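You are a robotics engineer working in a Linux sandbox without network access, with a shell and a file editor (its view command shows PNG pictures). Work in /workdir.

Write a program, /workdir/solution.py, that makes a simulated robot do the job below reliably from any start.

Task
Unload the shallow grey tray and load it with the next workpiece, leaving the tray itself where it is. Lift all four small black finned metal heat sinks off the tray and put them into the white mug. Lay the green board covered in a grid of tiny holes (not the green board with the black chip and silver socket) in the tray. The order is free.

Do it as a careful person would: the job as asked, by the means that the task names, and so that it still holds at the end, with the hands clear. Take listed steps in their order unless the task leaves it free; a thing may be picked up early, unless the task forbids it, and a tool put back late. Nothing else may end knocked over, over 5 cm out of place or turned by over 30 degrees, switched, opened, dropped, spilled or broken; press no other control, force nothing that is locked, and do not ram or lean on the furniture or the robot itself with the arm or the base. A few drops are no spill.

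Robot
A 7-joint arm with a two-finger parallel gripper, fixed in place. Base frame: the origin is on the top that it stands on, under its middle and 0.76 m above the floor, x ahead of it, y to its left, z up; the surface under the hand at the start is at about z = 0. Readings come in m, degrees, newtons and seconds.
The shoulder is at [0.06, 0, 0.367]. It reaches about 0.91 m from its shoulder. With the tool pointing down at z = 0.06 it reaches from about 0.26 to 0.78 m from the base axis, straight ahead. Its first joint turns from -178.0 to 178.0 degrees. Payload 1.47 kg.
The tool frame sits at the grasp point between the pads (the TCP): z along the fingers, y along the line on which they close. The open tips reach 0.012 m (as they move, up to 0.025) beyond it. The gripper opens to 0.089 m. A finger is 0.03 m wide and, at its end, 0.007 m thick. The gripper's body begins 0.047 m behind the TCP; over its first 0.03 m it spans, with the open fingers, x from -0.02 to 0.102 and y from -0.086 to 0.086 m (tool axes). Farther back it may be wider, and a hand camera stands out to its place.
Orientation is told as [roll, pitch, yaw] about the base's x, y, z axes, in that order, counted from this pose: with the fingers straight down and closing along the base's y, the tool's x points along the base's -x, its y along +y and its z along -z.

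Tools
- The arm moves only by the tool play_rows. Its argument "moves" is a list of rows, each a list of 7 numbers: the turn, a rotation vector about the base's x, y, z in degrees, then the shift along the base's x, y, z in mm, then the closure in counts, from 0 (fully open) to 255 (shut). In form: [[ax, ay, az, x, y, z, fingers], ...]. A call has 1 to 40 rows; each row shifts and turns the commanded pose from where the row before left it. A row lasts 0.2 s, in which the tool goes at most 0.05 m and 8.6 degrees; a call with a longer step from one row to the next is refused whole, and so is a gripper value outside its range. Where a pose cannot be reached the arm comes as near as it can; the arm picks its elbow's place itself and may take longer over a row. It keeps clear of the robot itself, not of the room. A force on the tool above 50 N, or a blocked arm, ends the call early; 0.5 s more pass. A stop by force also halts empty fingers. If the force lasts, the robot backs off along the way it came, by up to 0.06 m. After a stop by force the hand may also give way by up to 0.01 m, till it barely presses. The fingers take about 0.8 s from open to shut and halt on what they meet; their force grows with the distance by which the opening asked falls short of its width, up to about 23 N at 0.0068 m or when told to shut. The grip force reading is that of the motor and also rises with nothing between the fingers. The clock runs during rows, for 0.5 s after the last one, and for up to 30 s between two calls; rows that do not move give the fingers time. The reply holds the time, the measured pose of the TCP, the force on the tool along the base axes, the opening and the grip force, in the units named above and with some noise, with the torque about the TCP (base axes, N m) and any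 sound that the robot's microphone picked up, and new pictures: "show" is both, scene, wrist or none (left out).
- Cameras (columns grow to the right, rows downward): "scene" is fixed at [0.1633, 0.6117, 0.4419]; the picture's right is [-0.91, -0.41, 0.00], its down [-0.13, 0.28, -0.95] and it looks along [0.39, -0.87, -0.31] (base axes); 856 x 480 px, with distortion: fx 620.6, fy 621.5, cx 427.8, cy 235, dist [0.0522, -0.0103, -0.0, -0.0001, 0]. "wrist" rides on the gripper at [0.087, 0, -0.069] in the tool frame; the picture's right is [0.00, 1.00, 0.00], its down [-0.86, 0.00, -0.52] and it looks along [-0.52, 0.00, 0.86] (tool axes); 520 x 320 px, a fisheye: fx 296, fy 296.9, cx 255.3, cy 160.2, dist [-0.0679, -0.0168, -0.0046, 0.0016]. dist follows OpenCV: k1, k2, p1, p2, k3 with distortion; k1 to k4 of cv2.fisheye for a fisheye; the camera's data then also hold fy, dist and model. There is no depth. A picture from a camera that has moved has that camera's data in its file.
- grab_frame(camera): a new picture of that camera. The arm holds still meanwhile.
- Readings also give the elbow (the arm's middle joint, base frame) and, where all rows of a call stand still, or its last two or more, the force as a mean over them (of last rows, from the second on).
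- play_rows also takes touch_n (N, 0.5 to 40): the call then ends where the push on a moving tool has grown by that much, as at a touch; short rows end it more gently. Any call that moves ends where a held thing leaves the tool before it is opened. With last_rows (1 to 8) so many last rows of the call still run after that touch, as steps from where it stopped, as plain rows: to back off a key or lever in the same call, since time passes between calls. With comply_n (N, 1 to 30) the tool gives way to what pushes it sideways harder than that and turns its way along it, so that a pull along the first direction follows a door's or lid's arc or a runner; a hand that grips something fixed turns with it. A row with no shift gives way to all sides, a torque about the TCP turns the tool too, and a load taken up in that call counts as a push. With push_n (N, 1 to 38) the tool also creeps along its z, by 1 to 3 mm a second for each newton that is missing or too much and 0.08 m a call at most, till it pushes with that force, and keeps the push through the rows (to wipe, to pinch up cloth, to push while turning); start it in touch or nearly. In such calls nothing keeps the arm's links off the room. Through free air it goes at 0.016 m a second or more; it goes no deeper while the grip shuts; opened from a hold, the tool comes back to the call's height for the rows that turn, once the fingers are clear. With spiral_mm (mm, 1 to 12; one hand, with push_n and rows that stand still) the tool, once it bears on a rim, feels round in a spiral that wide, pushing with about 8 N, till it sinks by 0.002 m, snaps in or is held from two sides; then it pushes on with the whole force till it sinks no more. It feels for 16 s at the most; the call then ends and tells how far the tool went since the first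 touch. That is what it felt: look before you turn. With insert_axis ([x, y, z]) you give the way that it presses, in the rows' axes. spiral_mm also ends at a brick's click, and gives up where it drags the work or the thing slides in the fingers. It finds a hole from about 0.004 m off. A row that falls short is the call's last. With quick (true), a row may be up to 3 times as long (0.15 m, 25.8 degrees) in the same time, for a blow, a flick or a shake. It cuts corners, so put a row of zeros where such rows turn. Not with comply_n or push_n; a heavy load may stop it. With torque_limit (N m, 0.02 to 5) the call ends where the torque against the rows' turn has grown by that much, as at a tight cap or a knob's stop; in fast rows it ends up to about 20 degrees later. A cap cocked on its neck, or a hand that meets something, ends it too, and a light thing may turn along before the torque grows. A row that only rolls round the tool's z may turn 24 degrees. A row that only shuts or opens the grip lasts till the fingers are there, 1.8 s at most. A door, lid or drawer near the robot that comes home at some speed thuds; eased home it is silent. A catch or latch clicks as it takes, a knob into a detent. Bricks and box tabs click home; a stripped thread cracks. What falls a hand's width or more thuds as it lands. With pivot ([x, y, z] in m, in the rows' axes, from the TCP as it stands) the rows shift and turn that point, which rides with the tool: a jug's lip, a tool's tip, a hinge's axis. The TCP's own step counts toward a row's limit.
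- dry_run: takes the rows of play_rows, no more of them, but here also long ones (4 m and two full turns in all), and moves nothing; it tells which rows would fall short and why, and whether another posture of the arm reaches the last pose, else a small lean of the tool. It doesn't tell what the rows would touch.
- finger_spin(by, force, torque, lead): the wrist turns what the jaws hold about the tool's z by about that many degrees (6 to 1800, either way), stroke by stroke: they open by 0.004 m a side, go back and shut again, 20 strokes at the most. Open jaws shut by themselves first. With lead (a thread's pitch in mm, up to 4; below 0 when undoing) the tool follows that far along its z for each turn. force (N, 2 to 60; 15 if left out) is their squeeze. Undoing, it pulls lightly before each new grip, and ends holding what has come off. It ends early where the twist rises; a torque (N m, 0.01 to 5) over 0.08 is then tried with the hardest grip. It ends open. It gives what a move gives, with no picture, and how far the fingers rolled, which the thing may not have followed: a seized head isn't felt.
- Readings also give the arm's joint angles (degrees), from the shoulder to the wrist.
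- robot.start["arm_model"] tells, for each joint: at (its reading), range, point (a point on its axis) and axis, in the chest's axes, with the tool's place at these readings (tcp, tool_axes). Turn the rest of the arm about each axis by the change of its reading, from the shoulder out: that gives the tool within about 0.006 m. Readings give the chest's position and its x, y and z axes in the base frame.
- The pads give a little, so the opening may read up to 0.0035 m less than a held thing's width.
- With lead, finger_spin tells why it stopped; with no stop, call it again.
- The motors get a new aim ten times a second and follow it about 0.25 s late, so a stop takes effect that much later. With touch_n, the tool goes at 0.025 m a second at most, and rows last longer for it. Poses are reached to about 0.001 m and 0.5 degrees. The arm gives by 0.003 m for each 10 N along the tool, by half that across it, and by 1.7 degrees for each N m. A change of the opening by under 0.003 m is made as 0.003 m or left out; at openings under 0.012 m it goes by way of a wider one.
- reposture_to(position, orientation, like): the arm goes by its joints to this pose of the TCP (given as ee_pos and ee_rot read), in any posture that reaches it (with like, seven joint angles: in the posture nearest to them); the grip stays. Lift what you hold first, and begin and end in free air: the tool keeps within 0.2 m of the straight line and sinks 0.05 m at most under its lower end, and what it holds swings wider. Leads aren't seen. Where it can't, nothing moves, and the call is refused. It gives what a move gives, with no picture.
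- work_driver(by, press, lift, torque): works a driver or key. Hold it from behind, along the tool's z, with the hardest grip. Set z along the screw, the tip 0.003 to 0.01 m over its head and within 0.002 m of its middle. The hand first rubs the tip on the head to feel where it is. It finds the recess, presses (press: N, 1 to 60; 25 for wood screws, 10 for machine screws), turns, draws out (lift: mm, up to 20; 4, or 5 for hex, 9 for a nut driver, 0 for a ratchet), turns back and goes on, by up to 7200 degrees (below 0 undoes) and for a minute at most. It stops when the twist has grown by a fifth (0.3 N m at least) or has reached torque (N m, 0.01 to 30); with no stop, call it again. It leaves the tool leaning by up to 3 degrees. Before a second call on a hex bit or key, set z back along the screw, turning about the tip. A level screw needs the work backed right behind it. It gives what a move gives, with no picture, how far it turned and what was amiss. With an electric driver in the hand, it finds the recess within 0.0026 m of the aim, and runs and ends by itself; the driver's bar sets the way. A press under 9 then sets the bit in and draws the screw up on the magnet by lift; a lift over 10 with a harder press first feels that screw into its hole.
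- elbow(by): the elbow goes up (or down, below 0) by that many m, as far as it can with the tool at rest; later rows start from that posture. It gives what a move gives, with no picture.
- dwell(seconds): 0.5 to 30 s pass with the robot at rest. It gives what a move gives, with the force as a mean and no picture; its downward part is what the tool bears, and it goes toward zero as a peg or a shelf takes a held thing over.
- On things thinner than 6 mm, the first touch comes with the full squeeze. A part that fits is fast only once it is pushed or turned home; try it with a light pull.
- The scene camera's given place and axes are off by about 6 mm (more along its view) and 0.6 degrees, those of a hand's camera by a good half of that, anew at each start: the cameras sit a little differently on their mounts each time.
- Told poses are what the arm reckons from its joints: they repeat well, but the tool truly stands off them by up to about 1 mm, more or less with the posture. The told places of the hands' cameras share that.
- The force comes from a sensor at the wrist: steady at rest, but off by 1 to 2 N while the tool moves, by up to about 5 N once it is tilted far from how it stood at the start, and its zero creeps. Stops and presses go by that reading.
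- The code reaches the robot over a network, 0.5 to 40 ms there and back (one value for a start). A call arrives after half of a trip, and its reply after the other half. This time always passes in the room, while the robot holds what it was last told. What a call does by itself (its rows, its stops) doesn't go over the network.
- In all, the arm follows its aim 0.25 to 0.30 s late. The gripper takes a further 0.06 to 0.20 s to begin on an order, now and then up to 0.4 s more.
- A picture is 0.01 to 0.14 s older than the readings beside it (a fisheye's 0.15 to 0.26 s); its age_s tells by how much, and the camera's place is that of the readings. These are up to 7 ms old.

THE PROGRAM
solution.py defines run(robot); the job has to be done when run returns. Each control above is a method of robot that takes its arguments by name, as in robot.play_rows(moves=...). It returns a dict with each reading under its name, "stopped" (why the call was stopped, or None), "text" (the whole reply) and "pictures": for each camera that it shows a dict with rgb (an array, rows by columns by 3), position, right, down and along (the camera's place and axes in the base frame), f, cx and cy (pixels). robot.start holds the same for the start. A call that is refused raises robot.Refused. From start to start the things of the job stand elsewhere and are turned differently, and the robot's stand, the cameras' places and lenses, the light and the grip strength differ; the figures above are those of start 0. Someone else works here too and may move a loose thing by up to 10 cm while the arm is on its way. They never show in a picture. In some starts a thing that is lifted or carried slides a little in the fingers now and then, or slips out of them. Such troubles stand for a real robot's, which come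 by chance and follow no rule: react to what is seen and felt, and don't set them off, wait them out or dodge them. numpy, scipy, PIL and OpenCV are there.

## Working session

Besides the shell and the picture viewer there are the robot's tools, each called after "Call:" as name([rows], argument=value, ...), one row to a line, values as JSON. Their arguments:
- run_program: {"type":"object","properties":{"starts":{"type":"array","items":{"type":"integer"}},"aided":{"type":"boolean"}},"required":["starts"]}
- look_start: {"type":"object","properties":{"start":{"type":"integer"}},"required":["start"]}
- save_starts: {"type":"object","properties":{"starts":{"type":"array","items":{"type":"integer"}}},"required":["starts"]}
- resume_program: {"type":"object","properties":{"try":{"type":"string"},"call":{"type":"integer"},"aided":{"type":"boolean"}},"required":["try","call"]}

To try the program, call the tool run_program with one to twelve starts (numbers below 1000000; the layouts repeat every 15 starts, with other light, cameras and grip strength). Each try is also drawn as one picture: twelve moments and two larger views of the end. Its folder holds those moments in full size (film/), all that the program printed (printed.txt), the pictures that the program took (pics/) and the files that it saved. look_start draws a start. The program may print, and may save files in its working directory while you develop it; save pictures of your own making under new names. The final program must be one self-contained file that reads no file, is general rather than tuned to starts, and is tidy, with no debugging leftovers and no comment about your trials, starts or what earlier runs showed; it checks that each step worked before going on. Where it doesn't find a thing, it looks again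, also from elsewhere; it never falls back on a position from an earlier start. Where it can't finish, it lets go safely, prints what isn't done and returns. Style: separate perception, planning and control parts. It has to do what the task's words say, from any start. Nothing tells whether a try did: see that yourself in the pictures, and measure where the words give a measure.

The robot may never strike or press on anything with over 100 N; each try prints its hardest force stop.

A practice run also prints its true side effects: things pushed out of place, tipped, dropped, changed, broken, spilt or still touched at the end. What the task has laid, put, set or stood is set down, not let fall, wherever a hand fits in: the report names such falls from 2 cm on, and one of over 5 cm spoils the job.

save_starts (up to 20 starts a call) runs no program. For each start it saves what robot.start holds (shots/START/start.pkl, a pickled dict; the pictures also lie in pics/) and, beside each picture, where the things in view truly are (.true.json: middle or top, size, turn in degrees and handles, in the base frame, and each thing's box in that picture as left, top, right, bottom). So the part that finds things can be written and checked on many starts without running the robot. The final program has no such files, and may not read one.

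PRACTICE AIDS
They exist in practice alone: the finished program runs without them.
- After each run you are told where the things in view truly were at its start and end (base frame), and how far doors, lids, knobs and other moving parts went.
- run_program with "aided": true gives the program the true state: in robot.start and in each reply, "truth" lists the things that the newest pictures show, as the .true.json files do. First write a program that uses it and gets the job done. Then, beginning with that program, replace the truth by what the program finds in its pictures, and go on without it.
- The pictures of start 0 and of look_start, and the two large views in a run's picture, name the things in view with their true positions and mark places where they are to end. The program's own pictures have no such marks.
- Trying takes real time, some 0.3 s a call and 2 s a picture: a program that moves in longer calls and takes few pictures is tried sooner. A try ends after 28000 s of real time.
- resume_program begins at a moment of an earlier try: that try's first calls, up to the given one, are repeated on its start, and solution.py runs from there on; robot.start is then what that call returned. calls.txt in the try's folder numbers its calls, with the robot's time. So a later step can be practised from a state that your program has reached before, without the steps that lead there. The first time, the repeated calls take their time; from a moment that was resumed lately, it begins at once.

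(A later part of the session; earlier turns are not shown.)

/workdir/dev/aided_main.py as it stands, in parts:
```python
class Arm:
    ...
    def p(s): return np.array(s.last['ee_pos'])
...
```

View /tmp/c.png

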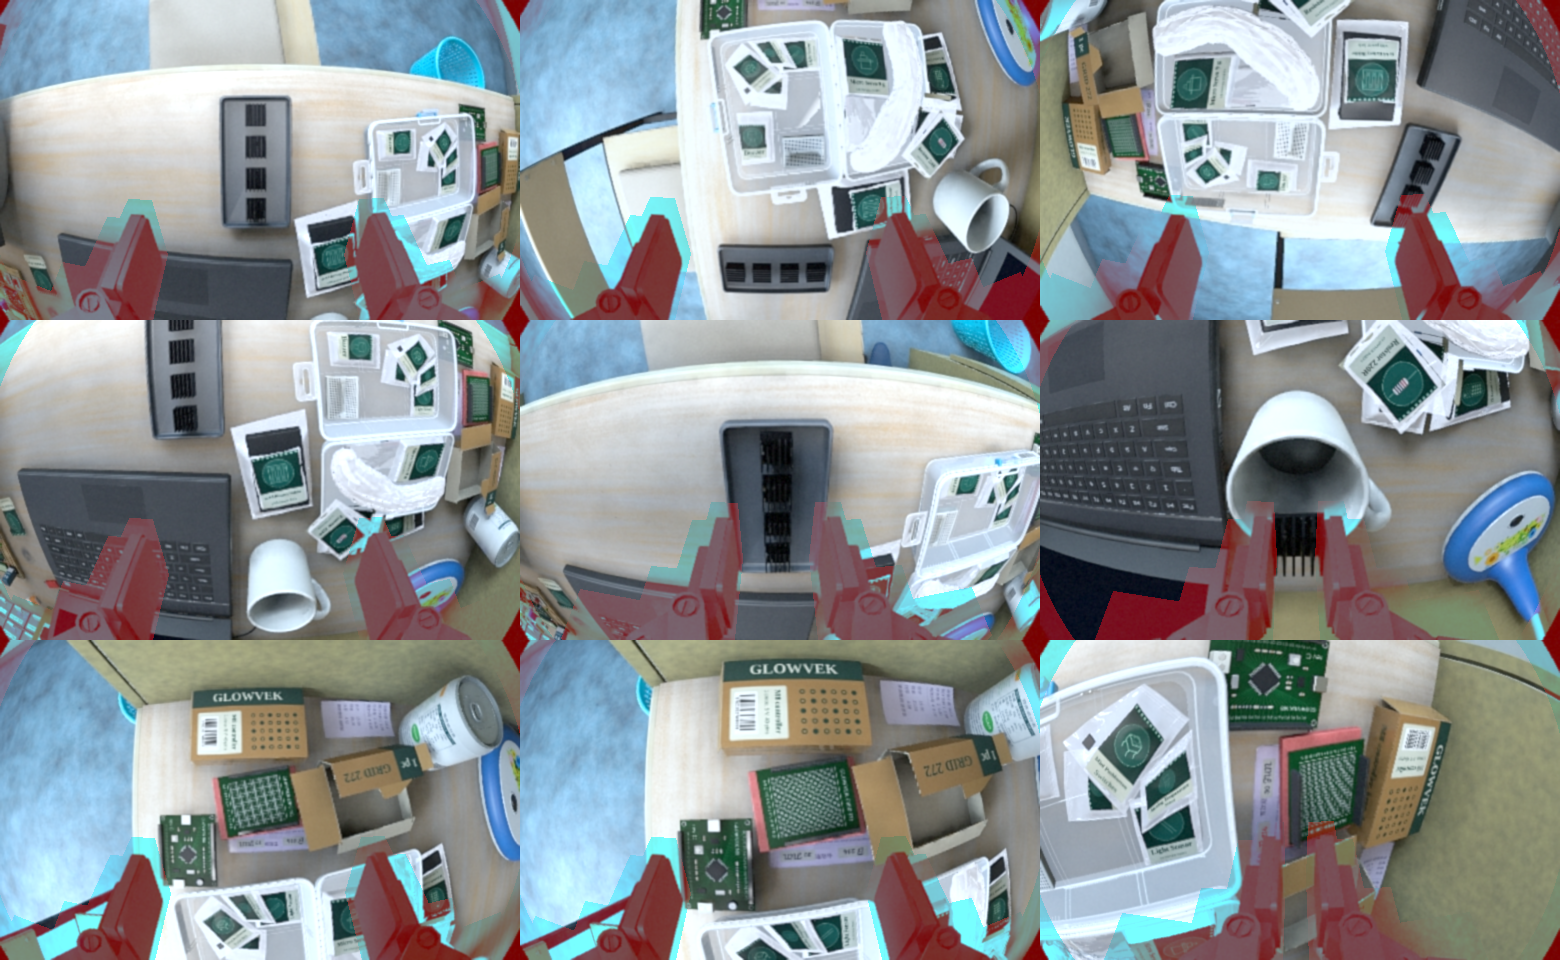

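```bash
cd /workdir && ls -R src dev | head -50 && cat src/00_head.py src/10_geometry.py src/20_picture.py src/30_kin.py
```

```text
dev:
aided_main.py
cam.py
explib.py
kin.py
load.py
sheet.py
show.sh

src:
00_head.py
10_geometry.py
20_picture.py
30_kin.py
from dataclasses import dataclass, replace
from itertools import combinations

import cv2
import numpy as np
from scipy.optimize import least_squares, minimize
from scipy.spatial.distance import cdist
from scipy.spatial.transform import Rotation

FULL_OPENING = 0.089
MOUNT_SPREAD = np.array([0.003, 0.003, 0.003, 0.35, 0.35, 0.35])


# ---------------------------------------------------------------------------
# Geometry
# ---------------------------------------------------------------------------

UP = np.array([0.0, 0.0, 1.0])
TOOL_DOWN = np.diag([-1.0, 1.0, -1.0])


def wrap(angle, period=360.0):
    return (angle + period / 2) % period - period / 2


def unit(v):
    return np.asarray(v, float) / np.linalg.norm(v)


def heading(angle):
    return np.array([np.cos(np.radians(angle)), np.sin(np.radians(angle)), 0.0])


def bearing(v):
    return float(np.degrees(np.arctan2(v[1], v[0])))


def at_height(point, z):
    return np.array([point[0], point[1], z], float)


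def flat_distance(a, b):
    return float(np.hypot(a[0] - b[0], a[1] - b[1]))


def turn(vector):
    """Rotation matrix of a rotation vector given in degrees."""
    return Rotation.from_rotvec(np.radians(vector)).as_matrix()


def turn_vector(matrix):
    return np.degrees(Rotation.from_matrix(matrix).as_rotvec())


def hand_rotation(camera_side, lean=(0.0, 0.0, 0.0)):
    """Fingers down with the camera at a bearing, then leant by a rotation vector."""
    return turn(lean) @ turn(UP * (camera_side + 180.0)) @ TOOL_DOWN


def lean_towards(angle, amount):
    """The lean that points the fingers towards a bearing."""
    return amount * heading(angle - 90.0)


def side_and_lean(rotation):
    """Inverse of hand_rotation."""
    axis = np.cross(-UP, rotation[:, 2])
    size = np.linalg.norm(axis)
    lean = axis / max(size, 1e-9) * np.degrees(np.arctan2(size, -rotation[2, 2]))
    return bearing(turn(-lean) @ rotation[:, 0]), lean
# ---------------------------------------------------------------------------
# Perception: cameras
# ---------------------------------------------------------------------------

def box_corners(xs, ys, zs):
    return np.array([[x, y, z] for x in xs for y in ys for z in zs])


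def finger_reach(opening):
    """How far the fingertips stand out beyond the TCP."""
    return 0.025 - 0.013 * (opening / FULL_OPENING) ** 3


def finger_boxes(opening):
    """Corners of boxes round the fingers and their links, in the tool frame."""
    half, tip = opening / 2, finger_reach(opening)
    parts = [((-0.017, 0.017), (-0.002, 0.009), (-0.045, 0.002)),
             ((-0.015, 0.015), (0.000, 0.016), (-0.050, -0.008)),
             ((-0.018, 0.018), (0.000, 0.024), (-0.075, -0.038)),
             ((-0.012, 0.012), (0.010, 0.055), (-0.075, -0.050))]
    return [box_corners(xs, sign * (half + np.array(ys)), tip + np.array(zs))
            for xs, ys, zs in parts for sign in (1, -1)]


class Picture:
    """A picture, its camera, and the hand's pose if the camera rides on it."""

    def __init__(self, data, hand=None, opening=FULL_OPENING):
        self.data, self.hand, self.opening = data, hand, opening
        self.focal = np.array([data["f"], data.get("fy", data["f"])])
        self.middle = np.array([data["cx"], data["cy"]])
        self.dist = np.array(data.get("dist", np.zeros(5)), float)
        self.fisheye = data.get("model") == "fisheye"
        rgb = cv2.GaussianBlur(np.asarray(data["rgb"], np.float32), (0, 0), 0.7)
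        self.white = float(np.percentile(rgb.mean(axis=2), 98))
        self.rgb = rgb / self.white
        self.light = np.log(self.rgb.mean(axis=2) + 0.03)
        logs = np.log(self.rgb + 0.06)
        self.green = logs[..., 1] - (logs[..., 0] + logs[..., 2]) / 2
        self.warm = logs[..., 0] - logs[..., 2]
        self.remount(np.zeros(6))

    def mounted(self, error):
        """Camera place and axes, given its mount's shift (m) and turn (degrees)."""
        axes = np.array([self.data[k] for k in ("right", "down", "along")], float)
        position = np.array(self.data["position"], float)
        return position + error[:3] @ axes, turn(error[3:]).T @ axes

    def remount(self, error):
        self.position, self.axes = self.mounted(error)
        self.usable = np.ones(self.light.shape, np.float32)
        if self.hand is not None:
            for corners in finger_boxes(self.opening):
                self.hide(corners)
        if self.fisheye:
            v, u = np.indices(self.light.shape)
            self.usable[np.hypot(u - self.middle[0], v - self.middle[1]) > 0.92 * self.focal[0]] = 0

    def hide(self, corners):
        """Leave out what a convex thing, given in the tool frame, covers."""
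        pixels = self.project(self.hand[0] + corners @ self.hand[1].T)
        cv2.fillConvexPoly(self.usable, cv2.convexHull(np.round(pixels).astype(np.int32)), 0.0)

    def project(self, points):
        local = (np.asarray(points) - self.position) @ self.axes.T
        xy, depth, k = local[..., :2], local[..., 2], self.dist
        radius = np.maximum(np.hypot(xy[..., 0], xy[..., 1]), 1e-9)
        if self.fisheye:
            angle = np.minimum(np.arctan2(radius, depth), 1.25)
            a = angle ** 2
            bent = angle * (1 + a * (k[0] + a * (k[1] + a * (k[2] + a * k[3]))))
        else:
            slope = np.minimum(radius / np.maximum(depth, 1e-6), 1.5)
            a = slope ** 2
            bent = slope * (1 + a * (k[0] + a * (k[1] + a * k[4])))
        return xy * (bent / radius)[..., None] * self.focal + self.middle

    def read(self, image, pixels):
        """Values of one of this picture's images at pixels; zero outside of it."""
        grid = np.asarray(pixels, np.float32)
        rows = grid.reshape(-1, grid.shape[-2], 2)
        values = cv2.remap(image, rows, None, cv2.INTER_LINEAR)
        return values.reshape(grid.shape[:-1] + image.shape[2:])

    def shows(self, pixels):
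        return self.read(self.usable, pixels) > 0.99

    def pixel_size(self, point):
        return float(np.linalg.norm(point - self.position) / self.focal[0])


def plan_grid(centre, half_width, step):
    """Points of a level square; columns run along x and rows along y."""
    offsets = np.arange(-round(half_width / step), round(half_width / step) + 1) * step
    x, y = np.meshgrid(offsets, offsets)
    return np.asarray(centre) + np.stack([x, y, np.zeros_like(x)], axis=-1)


def landmarks(picture, grid):
    """Spots with texture in the picture as seen from above: places and descriptors."""
    pixels = picture.project(grid)
    image = picture.read(np.sqrt(picture.rgb.mean(axis=2)), pixels)
    image = np.clip(235 * image, 0, 255).astype(np.uint8)
    mask = cv2.erode(picture.shows(pixels).astype(np.uint8), np.ones((11, 11), np.uint8))
    sift = cv2.SIFT_create(1500, contrastThreshold=0.02)
    spots = {(k.pt, k.size) for k in sift.detect(image, mask) if k.size < 12}
    spots, looks = sift.compute(image, [cv2.KeyPoint(*pt, size, 0) for pt, size in sorted(spots)])
    if looks is None:
        return np.zeros((0, 3)), np.zeros((0, 128), np.float32)
    cells = np.array([[*k.pt, 0.0] for k in spots]) - [0.25, 0.25, 0.0]
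    return grid[0, 0] + cells * (grid[0, 1, 0] - grid[0, 0, 0]), looks


def mount_error(pictures, centre):
    """How the hand camera is off its told place: the error with which the sight lines
    to the same spots, from differently turned pictures, meet best."""
    grid = plan_grid(at_height(centre, 0.012), 0.32, 0.001)
    marks = [landmarks(p, grid) for p in pictures]
    pairs = []
    for i, j in combinations(range(len(pictures)), 2):
        (here, a), (there, b) = marks[i], marks[j]
        if min(len(a), len(b)) < 2:
            continue
        unlike = cdist(a, b) + 1e4 * (cdist(here, there) > 0.04)
        best, second = np.partition(unlike, 1, axis=1)[:, :2].T
        good = (best < 0.75 * second) & (best < 260)
        rays = [(points - pictures[k].position) @ pictures[k].axes.T
                for k, points in ((i, here[good]), (j, there[unlike.argmin(axis=1)[good]]))]
        pairs.append((i, j, *rays))

    def gaps(error):
        cameras = [p.mounted(error * MOUNT_SPREAD) for p in pictures]
        out = [error]
        for i, j, a, b in pairs:
            across = np.cross(a @ cameras[i][1], b @ cameras[j][1])
            across /= np.linalg.norm(across, axis=1, keepdims=True)
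            out.append(across @ (cameras[i][0] - cameras[j][0]) / 0.001)
        return np.concatenate(out)

    error = np.zeros(6)
    for scale in (3.0, 1.0, 0.6):
        error = least_squares(gaps, error, loss="cauchy", f_scale=scale).x
    agreeing = int(np.sum(np.abs(gaps(error)[6:]) < 1.0))
    return error * MOUNT_SPREAD if agreeing >= 40 else None
class Kinematics:
    """The arm's joints, from the model that the robot tells."""

    def __init__(self, start):
        model = start["arm_model"]
        origin, axes = np.array(start["chest position"]), np.array(start["chest axes"])
        self.zero = np.array(model["at"])
        self.limits = np.array(model["range"])
        self.points = origin + np.array(model["point"]) @ axes
        self.axes = np.array([unit(a) for a in np.array(model["axis"]) @ axes])
        self.tcp = origin + np.array(model["tcp"]) @ axes
        self.tool = Rotation.from_matrix((np.array(model["tool_axes"]) @ axes).T).as_matrix()
        self.shoulder, elbow, wrist = self.points[[1, 3, 4]]
        self.span = np.linalg.norm(elbow - self.shoulder) + np.linalg.norm(wrist - elbow)
        self.hand_length = self.axes[6] @ (self.tcp - wrist)
        self.hand_offset = np.linalg.norm(np.cross(self.axes[6], self.tcp - wrist))

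    def forward(self, joints):
        """TCP position, tool rotation and the elbow's swing to the left in degrees."""
        steps = turn(self.axes * (np.asarray(joints) - self.zero)[:, None])
        rot, shift, points = np.eye(3), np.zeros(3), []
        for point, step in zip(self.points, steps):
            points.append(rot @ point + shift)
            shift = shift + rot @ (point - step @ point)
            rot = rot @ step
        reach, upper_arm = unit(points[4] - points[1]), points[3] - points[1]
        left = unit(np.cross(UP, reach))
        swing = np.degrees(np.arctan2(upper_arm @ left, upper_arm @ np.cross(reach, left)))
        return rot @ self.tcp + shift, rot @ self.tool, swing

    def solve(self, joints, position, rotation, swing):
        """Joints near the given ones for a pose and swing; the last is not limited."""
        def misfit(q):
            p, r, s = self.forward(q)
            return np.r_[p - position, 0.004 * turn_vector(r @ rotation.T), 0.001 * (s - swing)]

        low, high = self.limits[:, 0].copy(), self.limits[:, 1].copy()
        low[6], high[6] = -720.0, 720.0
        first = np.clip(joints, low + 1, high - 1)
        return least_squares(misfit, first, bounds=(low, high), max_nfev=40).x

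    def slack(self, position, rotation):
        """By how much the arm could stretch farther at a pose, in metres."""
        along = rotation[:, 2]
        to_hand = position - self.hand_length * along - self.shoulder
        across = np.linalg.norm(np.cross(to_hand, along)) - self.hand_offset
        return self.span - np.hypot(to_hand @ along, across)
```

```bash
cd /workdir && cat dev/aided_main.py dev/load.py dev/sheet.py dev/show.sh; ls runs shots | head -100
```

```text
class Arm:
    def __init__(s,robot):
        s.r=robot; s.last=robot.start; s.g=0; s.kin=Kinematics(robot.start); s.cp,s.cR=s.p,s.R; s.T={}; s.note(robot.start)
    @property
    def p(s): return np.array(s.last['ee_pos'])
    @property
    def R(s): return Rotation.from_euler('xyz',s.last['ee_rot'],degrees=True).as_matrix()@TOOL_DOWN
    @property
    def q(s): return np.array(s.last['joint angles'])
    def note(s,r):
        new={}
        for t in r.get('truth') or []: new.setdefault(t['name']+('_top' if 'top' in t else ''),[]).append(t)
        for k,v in new.items():
            c=lambda t:np.array(t.get('centre',t.get('top')))
            if k in s.T and k!='heat sink' and np.linalg.norm(c(v[0])-c(s.T[k][0]))>0.006 and np.linalg.norm(c(v[0])-s.p)>0.06:
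                print('MOVED',k,c(s.T[k][0]),'->',c(v[0]),s.T[k][0].get('yaw'),v[0].get('yaw'),'t',s.last['clock'],'tcp',s.p)
            if k=='heat sink' and k in s.T:
                for t in v:
                    if min(np.linalg.norm(c(t)-c(o)) for o in s.T[k])>0.006 and np.linalg.norm(c(t)-s.p)>0.04: print('SINK',c(t),t['yaw'],t['tilt'],'t',s.last['clock'],'tcp',s.p)
            s.T[k]=v
    def roll(s,p,R):
        side,lean=side_and_lean(s.cR); side2,lean2=side_and_lean(R)
        j=s.kin.solve(s.q,p,hand_rotation(side,lean2),s.kin.forward(s.q)[2])[6]
        j2=wrap(j-(side2-side)); return j-j2,j2
    def go(s,p,R=None,step=40,**k):
        R=s.cR if R is None else R; p=np.array(p,float)
        side,lean=side_and_lean(s.cR); side2,lean2=side_and_lean(R)
        d=s.roll(p,R)[0] if abs(wrap(side2-side))>10 else wrap(side2-side)
        n=int(max(1,np.ceil(np.linalg.norm(p-s.cp)*1000/step),np.ceil((abs(d)+np.linalg.norm(lean2-lean))/8)))
        Rs=[hand_rotation(side+d*i/n,lean+(lean2-lean)*i/n) for i in range(n+1)]
        rows=[[*map(float,turn_vector(Rs[i+1]@Rs[i].T)),*map(float,(p-s.cp)*1000/n),s.g] for i in range(n)]
        for i in range(0,len(rows),40):
            s.last=s.r.play_rows(moves=rows[i:i+40],**k); s.note(s.last)
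            if s.last['stopped']: break
        if s.last['stopped'] and 'as much as' not in s.last['stopped']: print('STOP',s.last['stopped'],s.p,s.last['opening'],s.last['text'].split('\n')[-2:])
        s.cp,s.cR=(s.p,s.R) if s.last['stopped'] else (p,R)
        return s.last['stopped']
    def grip(s,w):
        s.g=int(round(255*(1-w/0.0895))); s.last=s.r.play_rows(moves=[[0,0,0,0,0,0,s.g]]); s.note(s.last)
    def look(s,tag,cam='wrist'):
        s.last=s.r.dwell(seconds=.5)
        r=s.r.grab_frame(camera=cam); s.note(r)
        LOG.append(dict(tag=tag,cam=cam,pic=r['pictures'][cam],state={k:v for k,v in s.last.items() if k!='pictures'},truth=r.get('truth')))
    def swing(s,psi):
        q=s.kin.solve(s.q,s.p,s.R,psi)
        s.last=s.r.reposture_to(position=s.last['ee_pos'],orientation=s.last['ee_rot'],like=list(map(float,q))); s.cp,s.cR=s.p,s.R
    def view(s,tag,target,side,dist,lean=20):
        R=hand_rotation(side,lean_towards(side,lean)); cam=R@[0.087,0,-0.069]; along=R@[-.52,0,.86]
        s.go(np.array(target)-dist*unit(along)-cam,R); s.look(tag)
LOG=[]
def run(robot):
    import pickle
    try: job(robot)
    finally: pickle.dump(LOG,open('log.pkl','wb'))
def job(robot):
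    a=Arm(robot); T=a.T
    tray=T['grey battery tray_top'][0]; tp=np.array(tray['top']); az=bearing(tp-a.kin.shoulder); side=tray['yaw']+180
    a.go(at_height(tp,0.25),hand_rotation(side)); a.swing(32)
    a.view('survey',tp,side,0.33,25)
    a.view('survey',tp+0.15*heading(az),side-90,0.33,15)
    a.view('survey',tp+0.15*heading(az),side-170,0.33,0)
    a.view('survey',tp+0.15*heading(az-60),side,0.33,5)
    def mugc():
        m=T['mug'][0]; return np.array(m['centre'])-0.019*heading(m['yaw'])
    for k in range(7):
        a.view('tray',T['grey battery tray_top'][0]['top'],side,0.25,20)
        a.look('scene','scene')
        hs=[t for t in T['heat sink'] if flat_distance(t['centre'],mugc())>0.04]
        if not hs or (len(hs)==1 and k>=6): break
        h=hs[0]; c=np.array(h['centre']); s=side+wrap(h['yaw']+90-side,180)
        a.g=147; a.go(at_height(c,0.13),hand_rotation(s)); a.look('hover')
        h=min(T['heat sink'],key=lambda t:flat_distance(t['centre'],c)); c=np.array(h['centre']); s=side+wrap(h['yaw']+90-side,180)
        a.go(at_height(c,0.13),hand_rotation(s)); a.go(c+[0,0,0.045]); a.go(c+[0,0,0.024],step=5,touch_n=4)
        a.grip(0); print('grip',a.last['opening'],a.last['clock'])
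        a.go(at_height(c,0.155),step=25)
        if a.last['opening']<0.012: print('LOST lift'); continue
        a.go(at_height(mugc(),0.155),hand_rotation(side),step=30)
        if a.last['opening']<0.012: print('LOST carry'); continue
        a.look('overmug'); a.go(at_height(mugc(),0.155))
        hh=min(T['heat sink'],key=lambda t:np.linalg.norm(t['centre']-a.p)); print('  held',np.round(a.R.T@(hh['centre']-a.p),3),hh['tilt'],a.last['opening'])
        a.go(at_height(mugc(),0.12),step=15); a.go(at_height(mugc(),0.074),step=4,touch_n=2); print('  release at',a.p[2],a.last['opening'])
        a.grip(0.027); a.go(at_height(mugc(),0.155),step=25)
    a.go(at_height(tp,0.2))
    for k in range(3):
        b=T['perforated prototyping board'][0]; c=np.array(b['centre']); out=bearing(c-a.kin.shoulder)
        a.grip(0.089); a.view('board',c,out,0.25,35);a.view('board',c+0.02*heading(out+90),out,0.19,35)
        b=T['perforated prototyping board'][0]; c=np.array(b['centre'])
        yaw=out+wrap(b['yaw']-out,180); top=c+[0,0,0.0065]-0.0255*heading(yaw)
        for tilt in range(0,45):
            R=hand_rotation(yaw+90,lean_towards(yaw,tilt)); tcp=top-0.0175*R[:,2]
            if a.kin.slack(tcp,R)>0.008: break
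        print('tilt',tilt)
        a.g=215; a.go(tcp-0.11*R[:,2],R); a.look('pre'); a.go(tcp-0.05*R[:,2]); a.look('pre')
        a.go(tcp-0.015*R[:,2],step=10); a.go(tcp,step=2,touch_n=3); a.grip(0); print('grip',a.last['opening'],a.last['clock'])
        a.go(tcp-0.03*R[:,2],step=6); a.go(tcp-0.09*R[:,2],step=15); a.look('held')
        tray=T['grey battery tray_top'][0]; s=side+wrap(tray['yaw']-side,180); g=np.array(tray['top'])-0.0235*heading(s-90)
        a.go(at_height(g,0.12),hand_rotation(s),step=25); a.look('held')
        if a.last['opening']<0.001: print('LOST board'); continue
        hh=T['perforated prototyping board'][0]; print('  held',np.round(a.R.T@(hh['centre']-a.p),3),hh['tilt'],a.last['opening'])
        a.go(at_height(g,0.055),step=20); a.go(at_height(g,0.025),step=2,touch_n=2); a.grip(0.012); a.go(at_height(g,0.15),step=20)
        a.view('done',tray['top'],side,0.25,20); break
    print('END',T['perforated prototyping board'][0]['centre'],tray['top'])
import glob,pickle,json,time,sys
for f in sorted(glob.glob('/workdir/src/*.py')): exec(compile(open(f).read(),f,'exec'))
np.set_printoptions(precision=3,suppress=True,linewidth=200)
def pic_of(l,err=None):
    s=l['state']
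    if l['cam']=='scene': return Picture(l['pic'])
    R=Rotation.from_euler('xyz',s['ee_rot'],degrees=True).as_matrix()@TOOL_DOWN
    p=Picture(l['pic'],(np.array(s['ee_pos']),R),s['opening'])
    if err is not None: p.remount(err)
    return p
def truth(l,name): return [t for t in l['truth'] if name in t['name'] and (name!='tray' or 'top' in t)]
def rgb8(p): return np.clip(255*p.rgb**.7,0,255).astype(np.uint8)
def sheet(ims,cols,path='/tmp/c.png'):
    ims=list(ims)
    while len(ims)%cols: ims.append(ims[0]*0)
    cv2.imwrite(path,np.vstack([np.hstack(ims[i:i+cols]) for i in range(0,len(ims),cols)])[...,::-1])
import pickle,sys,numpy as np,cv2
L=pickle.load(open(sys.argv[1],'rb'))
idx=[int(x) for x in sys.argv[2].split(',')]; cols=int(sys.argv[3]); sc=float(sys.argv[4])
ims=[]
for i in idx:
    im=cv2.resize(L[i]['pic']['rgb'],(int(520*sc),int(320*sc)),interpolation=cv2.INTER_CUBIC).copy()
    cv2.putText(im,f"{i} {L[i]['tag']}",(5,18),0,.6,(255,255,0),2); ims.append(im)
while len(ims)%cols: ims.append(ims[0]*0)
cv2.imwrite('/tmp/c.png',np.vstack([np.hstack(ims[i:i+cols]) for i in range(0,len(ims),cols)])[...,::-1])
#!/bin/bash
# last run's printed output, shortened
d=$(ls -d /workdir/runs/* | sort -V | tail -1); echo $d
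grep -v -E '^(chest|joints|elbow:|joint ang|torque|clock|ee_rot|grip_f)' $d/printed.txt | sed -e 's/stopped in row.*tool got/TOUCH/' | cut -c1-${1:-220}
runs:
003_start2
004_start2
005_start2
006_start2
007_start0
007_start1
007_start3
007_start4
007_start5
007_start6
007_start7
007_start8

shots:
0
1
10
11
12
13
14
15
16
17
18
19
2
20
21
22
23
24
25
26
27
28
29
3
30
31
32
33
34
4
5
6
7
8
9
```

View /workdir/start0/pics/000_scene.png

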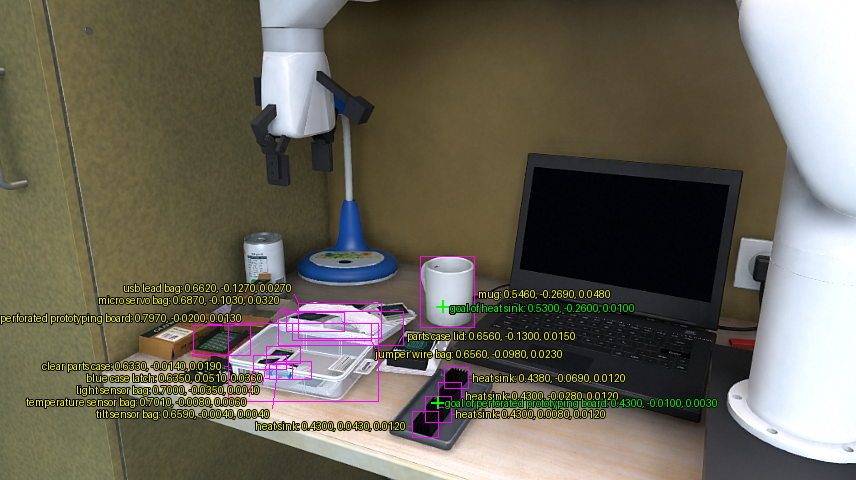

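```bash
cd /workdir && python dev/sheet.py runs/007_start3/log.pkl 0,1,2,3,4,6,7,20,21 3 1.0; python - <<'E'
import pickle
L=pickle.load(open('/workdir/runs/007_start3/log.pkl','rb'))
print([(i,l['tag']) for i,l in enumerate(L)])
for t in L[0]['truth']: print(t)
E
```

```text
[(0, 'survey'), (1, 'survey'), (2, 'survey'), (3, 'survey'), (4, 'tray'), (5, 'scene'), (6, 'hover'), (7, 'overmug'), (8, 'tray'), (9, 'scene'), (10, 'hover'), (11, 'overmug'), (12, 'tray'), (13, 'scene'), (14, 'hover'), (15, 'overmug'), (16, 'tray'), (17, 'scene'), (18, 'hover'), (19, 'overmug'), (20, 'tray'), (21, 'scene'), (22, 'board'), (23, 'board'), (24, 'pre'), (25, 'pre'), (26, 'held'), (27, 'held'), (28, 'done')]
{'name': 'heat sink', 'centre': [0.309, 0.37, 0.012], 'size': [0.023, 0.025, 0.016], 'yaw': -135.0, 'tilt': 0, 'foot_top_z': [0.004, 0.02]}
{'name': 'mug', 'centre': [0.611, 0.231, 0.048], 'size': [0.116, 0.078, 0.095], 'yaw': 15.0, 'tilt': 0, 'foot_top_z': [0.0, 0.095], 'handles': [[0.663, 0.245, 0.056]]}
{'name': 'heat sink', 'centre': [0.334, 0.345, 0.012], 'size': [0.023, 0.025, 0.016], 'yaw': -135.0, 'tilt': 0, 'foot_top_z': [0.004, 0.02]}
{'name': 'heat sink', 'centre': [0.359, 0.32, 0.012], 'size': [0.023, 0.025, 0.016], 'yaw': -135.0, 'tilt': 0, 'foot_top_z': [0.004, 0.02]}
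{'name': 'heat sink', 'centre': [0.384, 0.295, 0.012], 'size': [0.023, 0.025, 0.016], 'yaw': -135.0, 'tilt': 0, 'foot_top_z': [0.004, 0.02]}
{'name': 'perforated prototyping board', 'centre': [0.613, 0.585, 0.013], 'size': [0.054, 0.064, 0.013], 'yaw': -126.0, 'tilt': 0, 'foot_top_z': [0.007, 0.02]}
{'name': 'grey battery tray', 'top': [0.346, 0.332, 0.003], 'size': [0.136, 0.068], 'yaw': -45.0}
{'name': 'grey battery tray', 'centre': [0.346, 0.332, 0.006], 'size': [0.15, 0.08, 0.012], 'yaw': -45.0, 'tilt': 0, 'foot_top_z': [0.0, 0.012]}
{'name': 'battery holder bag', 'centre': [0.496, 0.319, 0.008], 'size': [0.085, 0.119, 0.017], 'yaw': 58.0, 'tilt': 0, 'foot_top_z': [0.0, 0.017]}
{'name': 'white mini breadboard', 'centre': [0.484, 0.425, 0.006], 'size': [0.035, 0.046, 0.008], 'yaw': -131.0, 'tilt': 0, 'foot_top_z': [0.002, 0.011]}
{'name': 'buzzer bag', 'centre': [0.456, 0.472, 0.006], 'size': [0.039, 0.06, 0.008], 'yaw': -42.0, 'tilt': 0, 'foot_top_z': [0.002, 0.01]}
{'name': 'blue case latch', 'centre': [0.448, 0.52, 0.036], 'handles': [[0.445, 0.523, 0.039]], 'moves': 'turns', 'axis': [-0.62, -0.79, 0.0], 'pivot': [0.45, 0.519, 0.031], 'now': 24.0, 'shut_open': [0.0, 168.0]}
{'name': 'clear parts case', 'centre': [0.493, 0.473, 0.019], 'size': [0.187, 0.117, 0.038], 'yaw': -128.0, 'tilt': 0, 'foot_top_z': [0.0, 0.038]}
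{'name': 'jumper wire bag', 'centre': [0.568, 0.43, 0.023], 'size': [0.117, 0.04, 0.007], 'yaw': -128.0, 'tilt': 11, 'foot_top_z': [0.016, 0.031]}
{'name': 'usb lead bag', 'centre': [0.593, 0.414, 0.027], 'size': [0.159, 0.097, 0.033], 'yaw': -128.0, 'tilt': 7, 'foot_top_z': [-0.001, 0.054]}
{'name': 'tilt sensor bag', 'centre': [0.504, 0.499, 0.004], 'size': [0.041, 0.038, 0.003], 'yaw': 131.0, 'tilt': 0, 'foot_top_z': [0.002, 0.005]}
```

View /tmp/c.png

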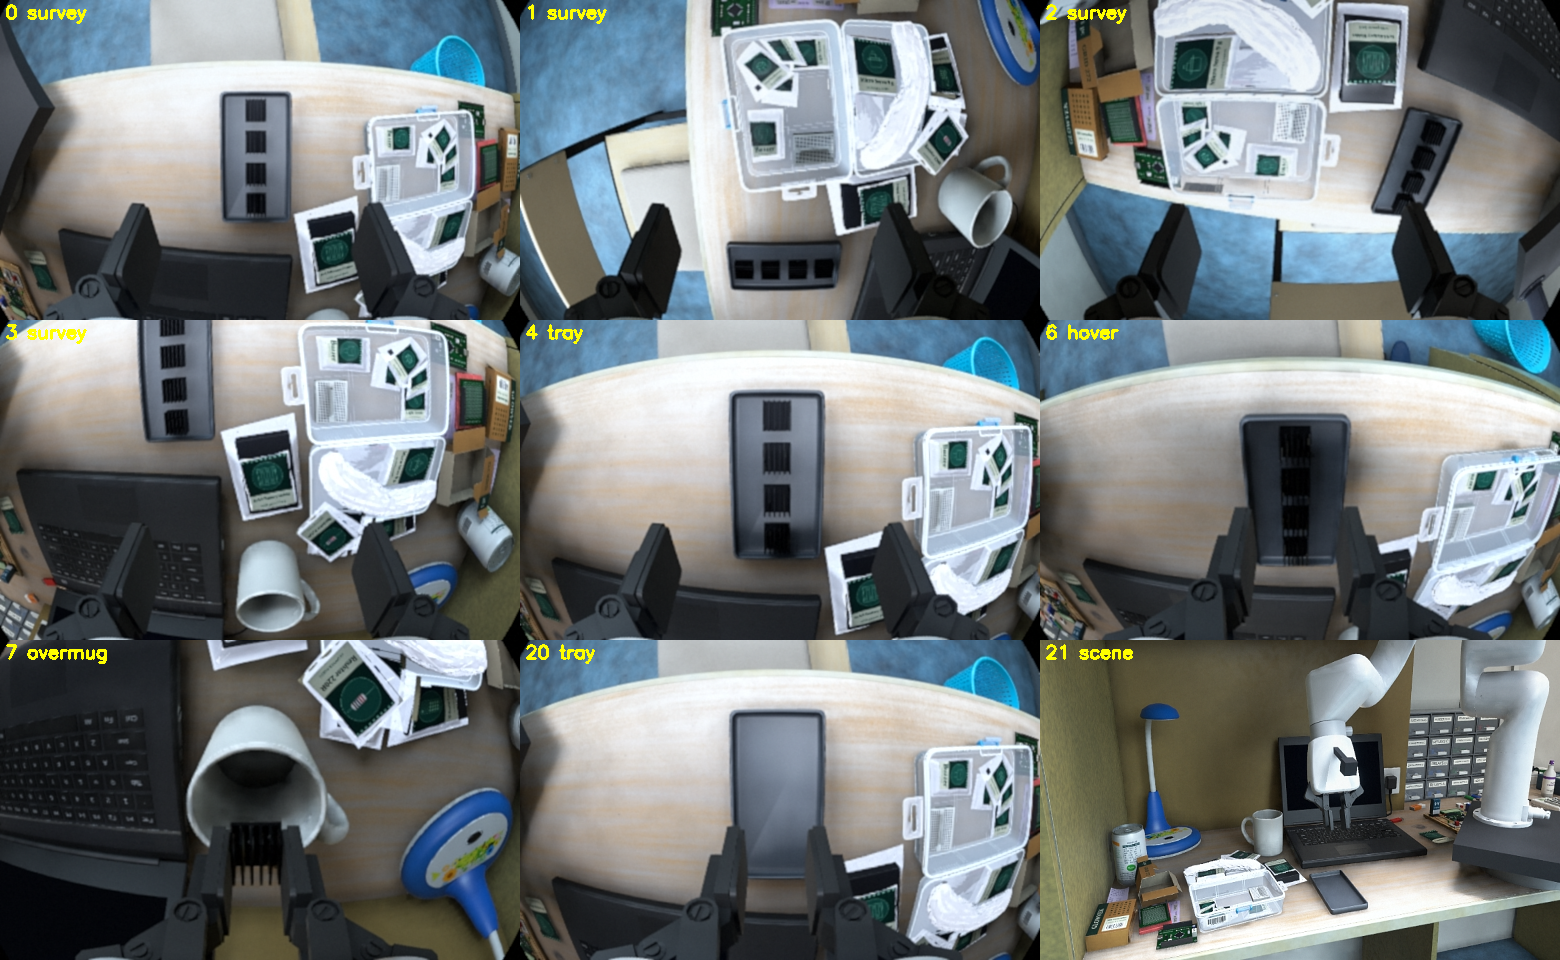

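```bash
cd /workdir && python - <<'E'
import json,pickle,numpy as np
for n in range(35):
    T={}
    for c in ('scene','wrist'):
        d=json.load(open(f'shots/{n}/pics/000_{c}.true.json'))
        items=d if isinstance(d,list) else d.get('things',d)
        for t in items:
            if 'centre' in t: T.setdefault(t['name'],{})[tuple(t['centre'])]=(t.get('yaw'),c)
    s=pickle.load(open(f'shots/{n}/start.pkl','rb'))
    f=lambda k:' '.join(f"({p[0]:.3f},{p[1]:.3f},{y[0]:.0f})" for p,y in T.get(k,{}).items())
    print(n,'tray',f('grey battery tray'),'mug',f('mug'),'board',f('perforated prototyping board'),'hs',f('heat sink'))
E
```

```text
0 tray  mug (0.546,-0.269,-30) board (0.797,-0.020,-171) hs (0.430,0.043,180) (0.430,0.008,180) (0.430,-0.028,180) (0.438,-0.069,176)
1 tray (0.346,0.332,-45) mug (0.611,0.231,15) board (0.613,0.585,-126) hs (0.309,0.370,-135) (0.334,0.345,-135) (0.359,0.320,-135) (0.384,0.295,-135)
2 tray  mug (0.646,-0.269,-30) board (0.897,-0.020,-171) hs (0.530,0.043,-180) (0.530,0.008,-180) (0.530,-0.028,-180) (0.530,-0.063,-180)
3 tray (0.346,0.332,-45) mug (0.611,0.231,15) board (0.613,0.585,-126) hs (0.309,0.370,-135) (0.334,0.345,-135) (0.359,0.320,-135) (0.384,0.295,-135)
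4 tray  mug (0.645,-0.269,-30) board (0.897,-0.021,-172) hs (0.530,0.043,180) (0.530,0.008,180) (0.530,-0.028,180) (0.530,-0.063,180)
5 tray (0.346,0.332,-45) mug (0.611,0.231,15) board (0.613,0.585,-126) hs (0.309,0.370,-135) (0.334,0.345,-135) (0.359,0.320,-135) (0.384,0.295,-135)
6 tray (0.530,-0.010,-90) mug (0.646,-0.269,-30) board (0.897,-0.020,-171) hs (0.530,0.043,-180) (0.530,0.008,-180) (0.530,-0.028,-180) (0.530,-0.063,-180)
7 tray (0.346,0.332,-45) mug (0.611,0.231,15) board (0.613,0.585,-126) hs (0.309,0.370,-135) (0.334,0.345,-135) (0.359,0.320,-135) (0.384,0.295,-135)
8 tray  mug (0.646,-0.269,-30) board (0.897,-0.020,-171) hs (0.530,0.043,-180) (0.530,0.008,-180) (0.530,-0.028,-180) (0.530,-0.063,-180)
9 tray (0.346,0.332,-45) mug (0.611,0.231,15) board (0.613,0.585,-126) hs (0.309,0.370,-135) (0.334,0.345,-135) (0.359,0.320,-135) (0.384,0.295,-135)
10 tray  mug (0.645,-0.269,-30) board (0.897,-0.021,-172) hs (0.530,0.043,180) (0.530,0.008,180) (0.530,-0.028,180) (0.530,-0.063,180)
11 tray  mug (0.611,0.231,15) board (0.614,0.585,-126) hs (0.309,0.370,-135) (0.334,0.345,-135) (0.359,0.320,-135) (0.384,0.295,-135)
12 tray (0.530,-0.010,-90) mug (0.645,-0.269,-30) board (0.897,-0.021,-172) hs (0.530,0.043,180) (0.530,0.008,180) (0.530,-0.028,180) (0.530,-0.063,180)
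13 tray  mug (0.645,-0.269,-30) board (0.897,-0.021,-172) hs (0.530,0.043,180) (0.530,0.008,180) (0.530,-0.028,180) (0.530,-0.063,180)
14 tray (0.530,-0.010,-90) mug (0.645,-0.269,-30) board (0.897,-0.021,-172) hs (0.530,0.043,180) (0.530,0.008,180) (0.530,-0.028,180) (0.530,-0.063,180)
15 tray  mug (0.546,-0.269,-30) board (0.797,-0.020,-171) hs (0.430,0.043,180) (0.430,0.008,180) (0.430,-0.028,180) (0.438,-0.069,176)
16 tray (0.346,0.332,-45) mug (0.611,0.231,15) board (0.613,0.585,-126) hs (0.309,0.370,-135) (0.334,0.345,-135) (0.359,0.320,-135) (0.384,0.295,-135)
17 tray  mug (0.645,-0.269,-30) board (0.897,-0.021,-172) hs (0.530,0.043,180) (0.530,0.008,180) (0.530,-0.028,180) (0.530,-0.063,180)
18 tray (0.346,0.332,-45) mug (0.611,0.231,15) board (0.613,0.585,-126) hs (0.309,0.370,-135) (0.334,0.345,-135) (0.359,0.320,-135) (0.384,0.295,-135)
19 tray (0.530,-0.010,-90) mug (0.645,-0.269,-30) board (0.897,-0.021,-172) hs (0.530,0.043,180) (0.530,0.008,180) (0.530,-0.028,180) (0.530,-0.063,180)
20 tray (0.346,0.332,-45) mug (0.611,0.231,15) board (0.613,0.585,-126) hs (0.309,0.370,-135) (0.334,0.345,-135) (0.359,0.320,-135) (0.384,0.295,-135)
21 tray (0.530,-0.010,-90) mug (0.646,-0.269,-30) board (0.897,-0.020,-171) hs (0.530,0.043,-180) (0.530,0.008,-180) (0.530,-0.028,-180) (0.530,-0.063,-180)
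22 tray (0.346,0.332,-45) mug (0.611,0.231,15) board (0.613,0.585,-126) hs (0.309,0.370,-135) (0.334,0.345,-135) (0.359,0.320,-135) (0.384,0.295,-135)
23 tray  mug (0.646,-0.269,-30) board (0.897,-0.020,-171) hs (0.530,0.043,-180) (0.530,0.008,-180) (0.530,-0.028,-180) (0.530,-0.063,-180)
24 tray (0.346,0.332,-45) mug (0.611,0.231,15) board (0.613,0.585,-126) hs (0.309,0.370,-135) (0.334,0.345,-135) (0.359,0.320,-135) (0.384,0.295,-135)
25 tray  mug (0.645,-0.269,-30) board (0.897,-0.021,-172) hs (0.530,0.043,180) (0.530,0.008,180) (0.530,-0.028,180) (0.530,-0.063,180)
26 tray  mug (0.611,0.231,15) board (0.613,0.585,-126) hs (0.309,0.370,-135) (0.334,0.345,-135) (0.359,0.320,-135) (0.384,0.295,-135)
27 tray (0.530,-0.010,-90) mug (0.646,-0.269,-30) board (0.897,-0.020,-171) hs (0.530,0.043,-180) (0.530,0.008,-180) (0.530,-0.028,-180) (0.530,-0.063,-180)
28 tray  mug (0.646,-0.269,-30) board (0.897,-0.020,-171) hs (0.530,0.043,-180) (0.530,0.008,-180) (0.530,-0.028,-180) (0.530,-0.063,-180)
29 tray (0.530,-0.010,-90) mug (0.645,-0.269,-30) board (0.897,-0.021,-172) hs (0.530,0.043,180) (0.530,0.008,180) (0.530,-0.028,180) (0.530,-0.063,180)
30 tray (0.430,-0.010,-90) mug (0.545,-0.269,-30) board (0.797,-0.021,-172) hs (0.430,0.043,180) (0.430,0.008,180) (0.430,-0.028,180) (0.438,-0.069,176)
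31 tray (0.346,0.332,-45) mug (0.611,0.231,15) board (0.613,0.585,-126) hs (0.309,0.370,-135) (0.334,0.345,-135) (0.359,0.320,-135) (0.384,0.295,-135)
32 tray (0.530,-0.010,-90) mug (0.645,-0.269,-30) board (0.897,-0.021,-172) hs (0.530,0.043,180) (0.530,0.008,180) (0.530,-0.028,180) (0.530,-0.063,180)
33 tray (0.346,0.332,-45) mug (0.611,0.231,15) board (0.613,0.585,-126) hs (0.309,0.370,-135) (0.334,0.345,-135) (0.359,0.320,-135) (0.384,0.295,-135)
34 tray (0.530,-0.010,-90) mug (0.645,-0.269,-30) board (0.897,-0.021,-172) hs (0.530,0.043,180) (0.530,0.008,180) (0.530,-0.028,180) (0.530,-0.063,180)
```

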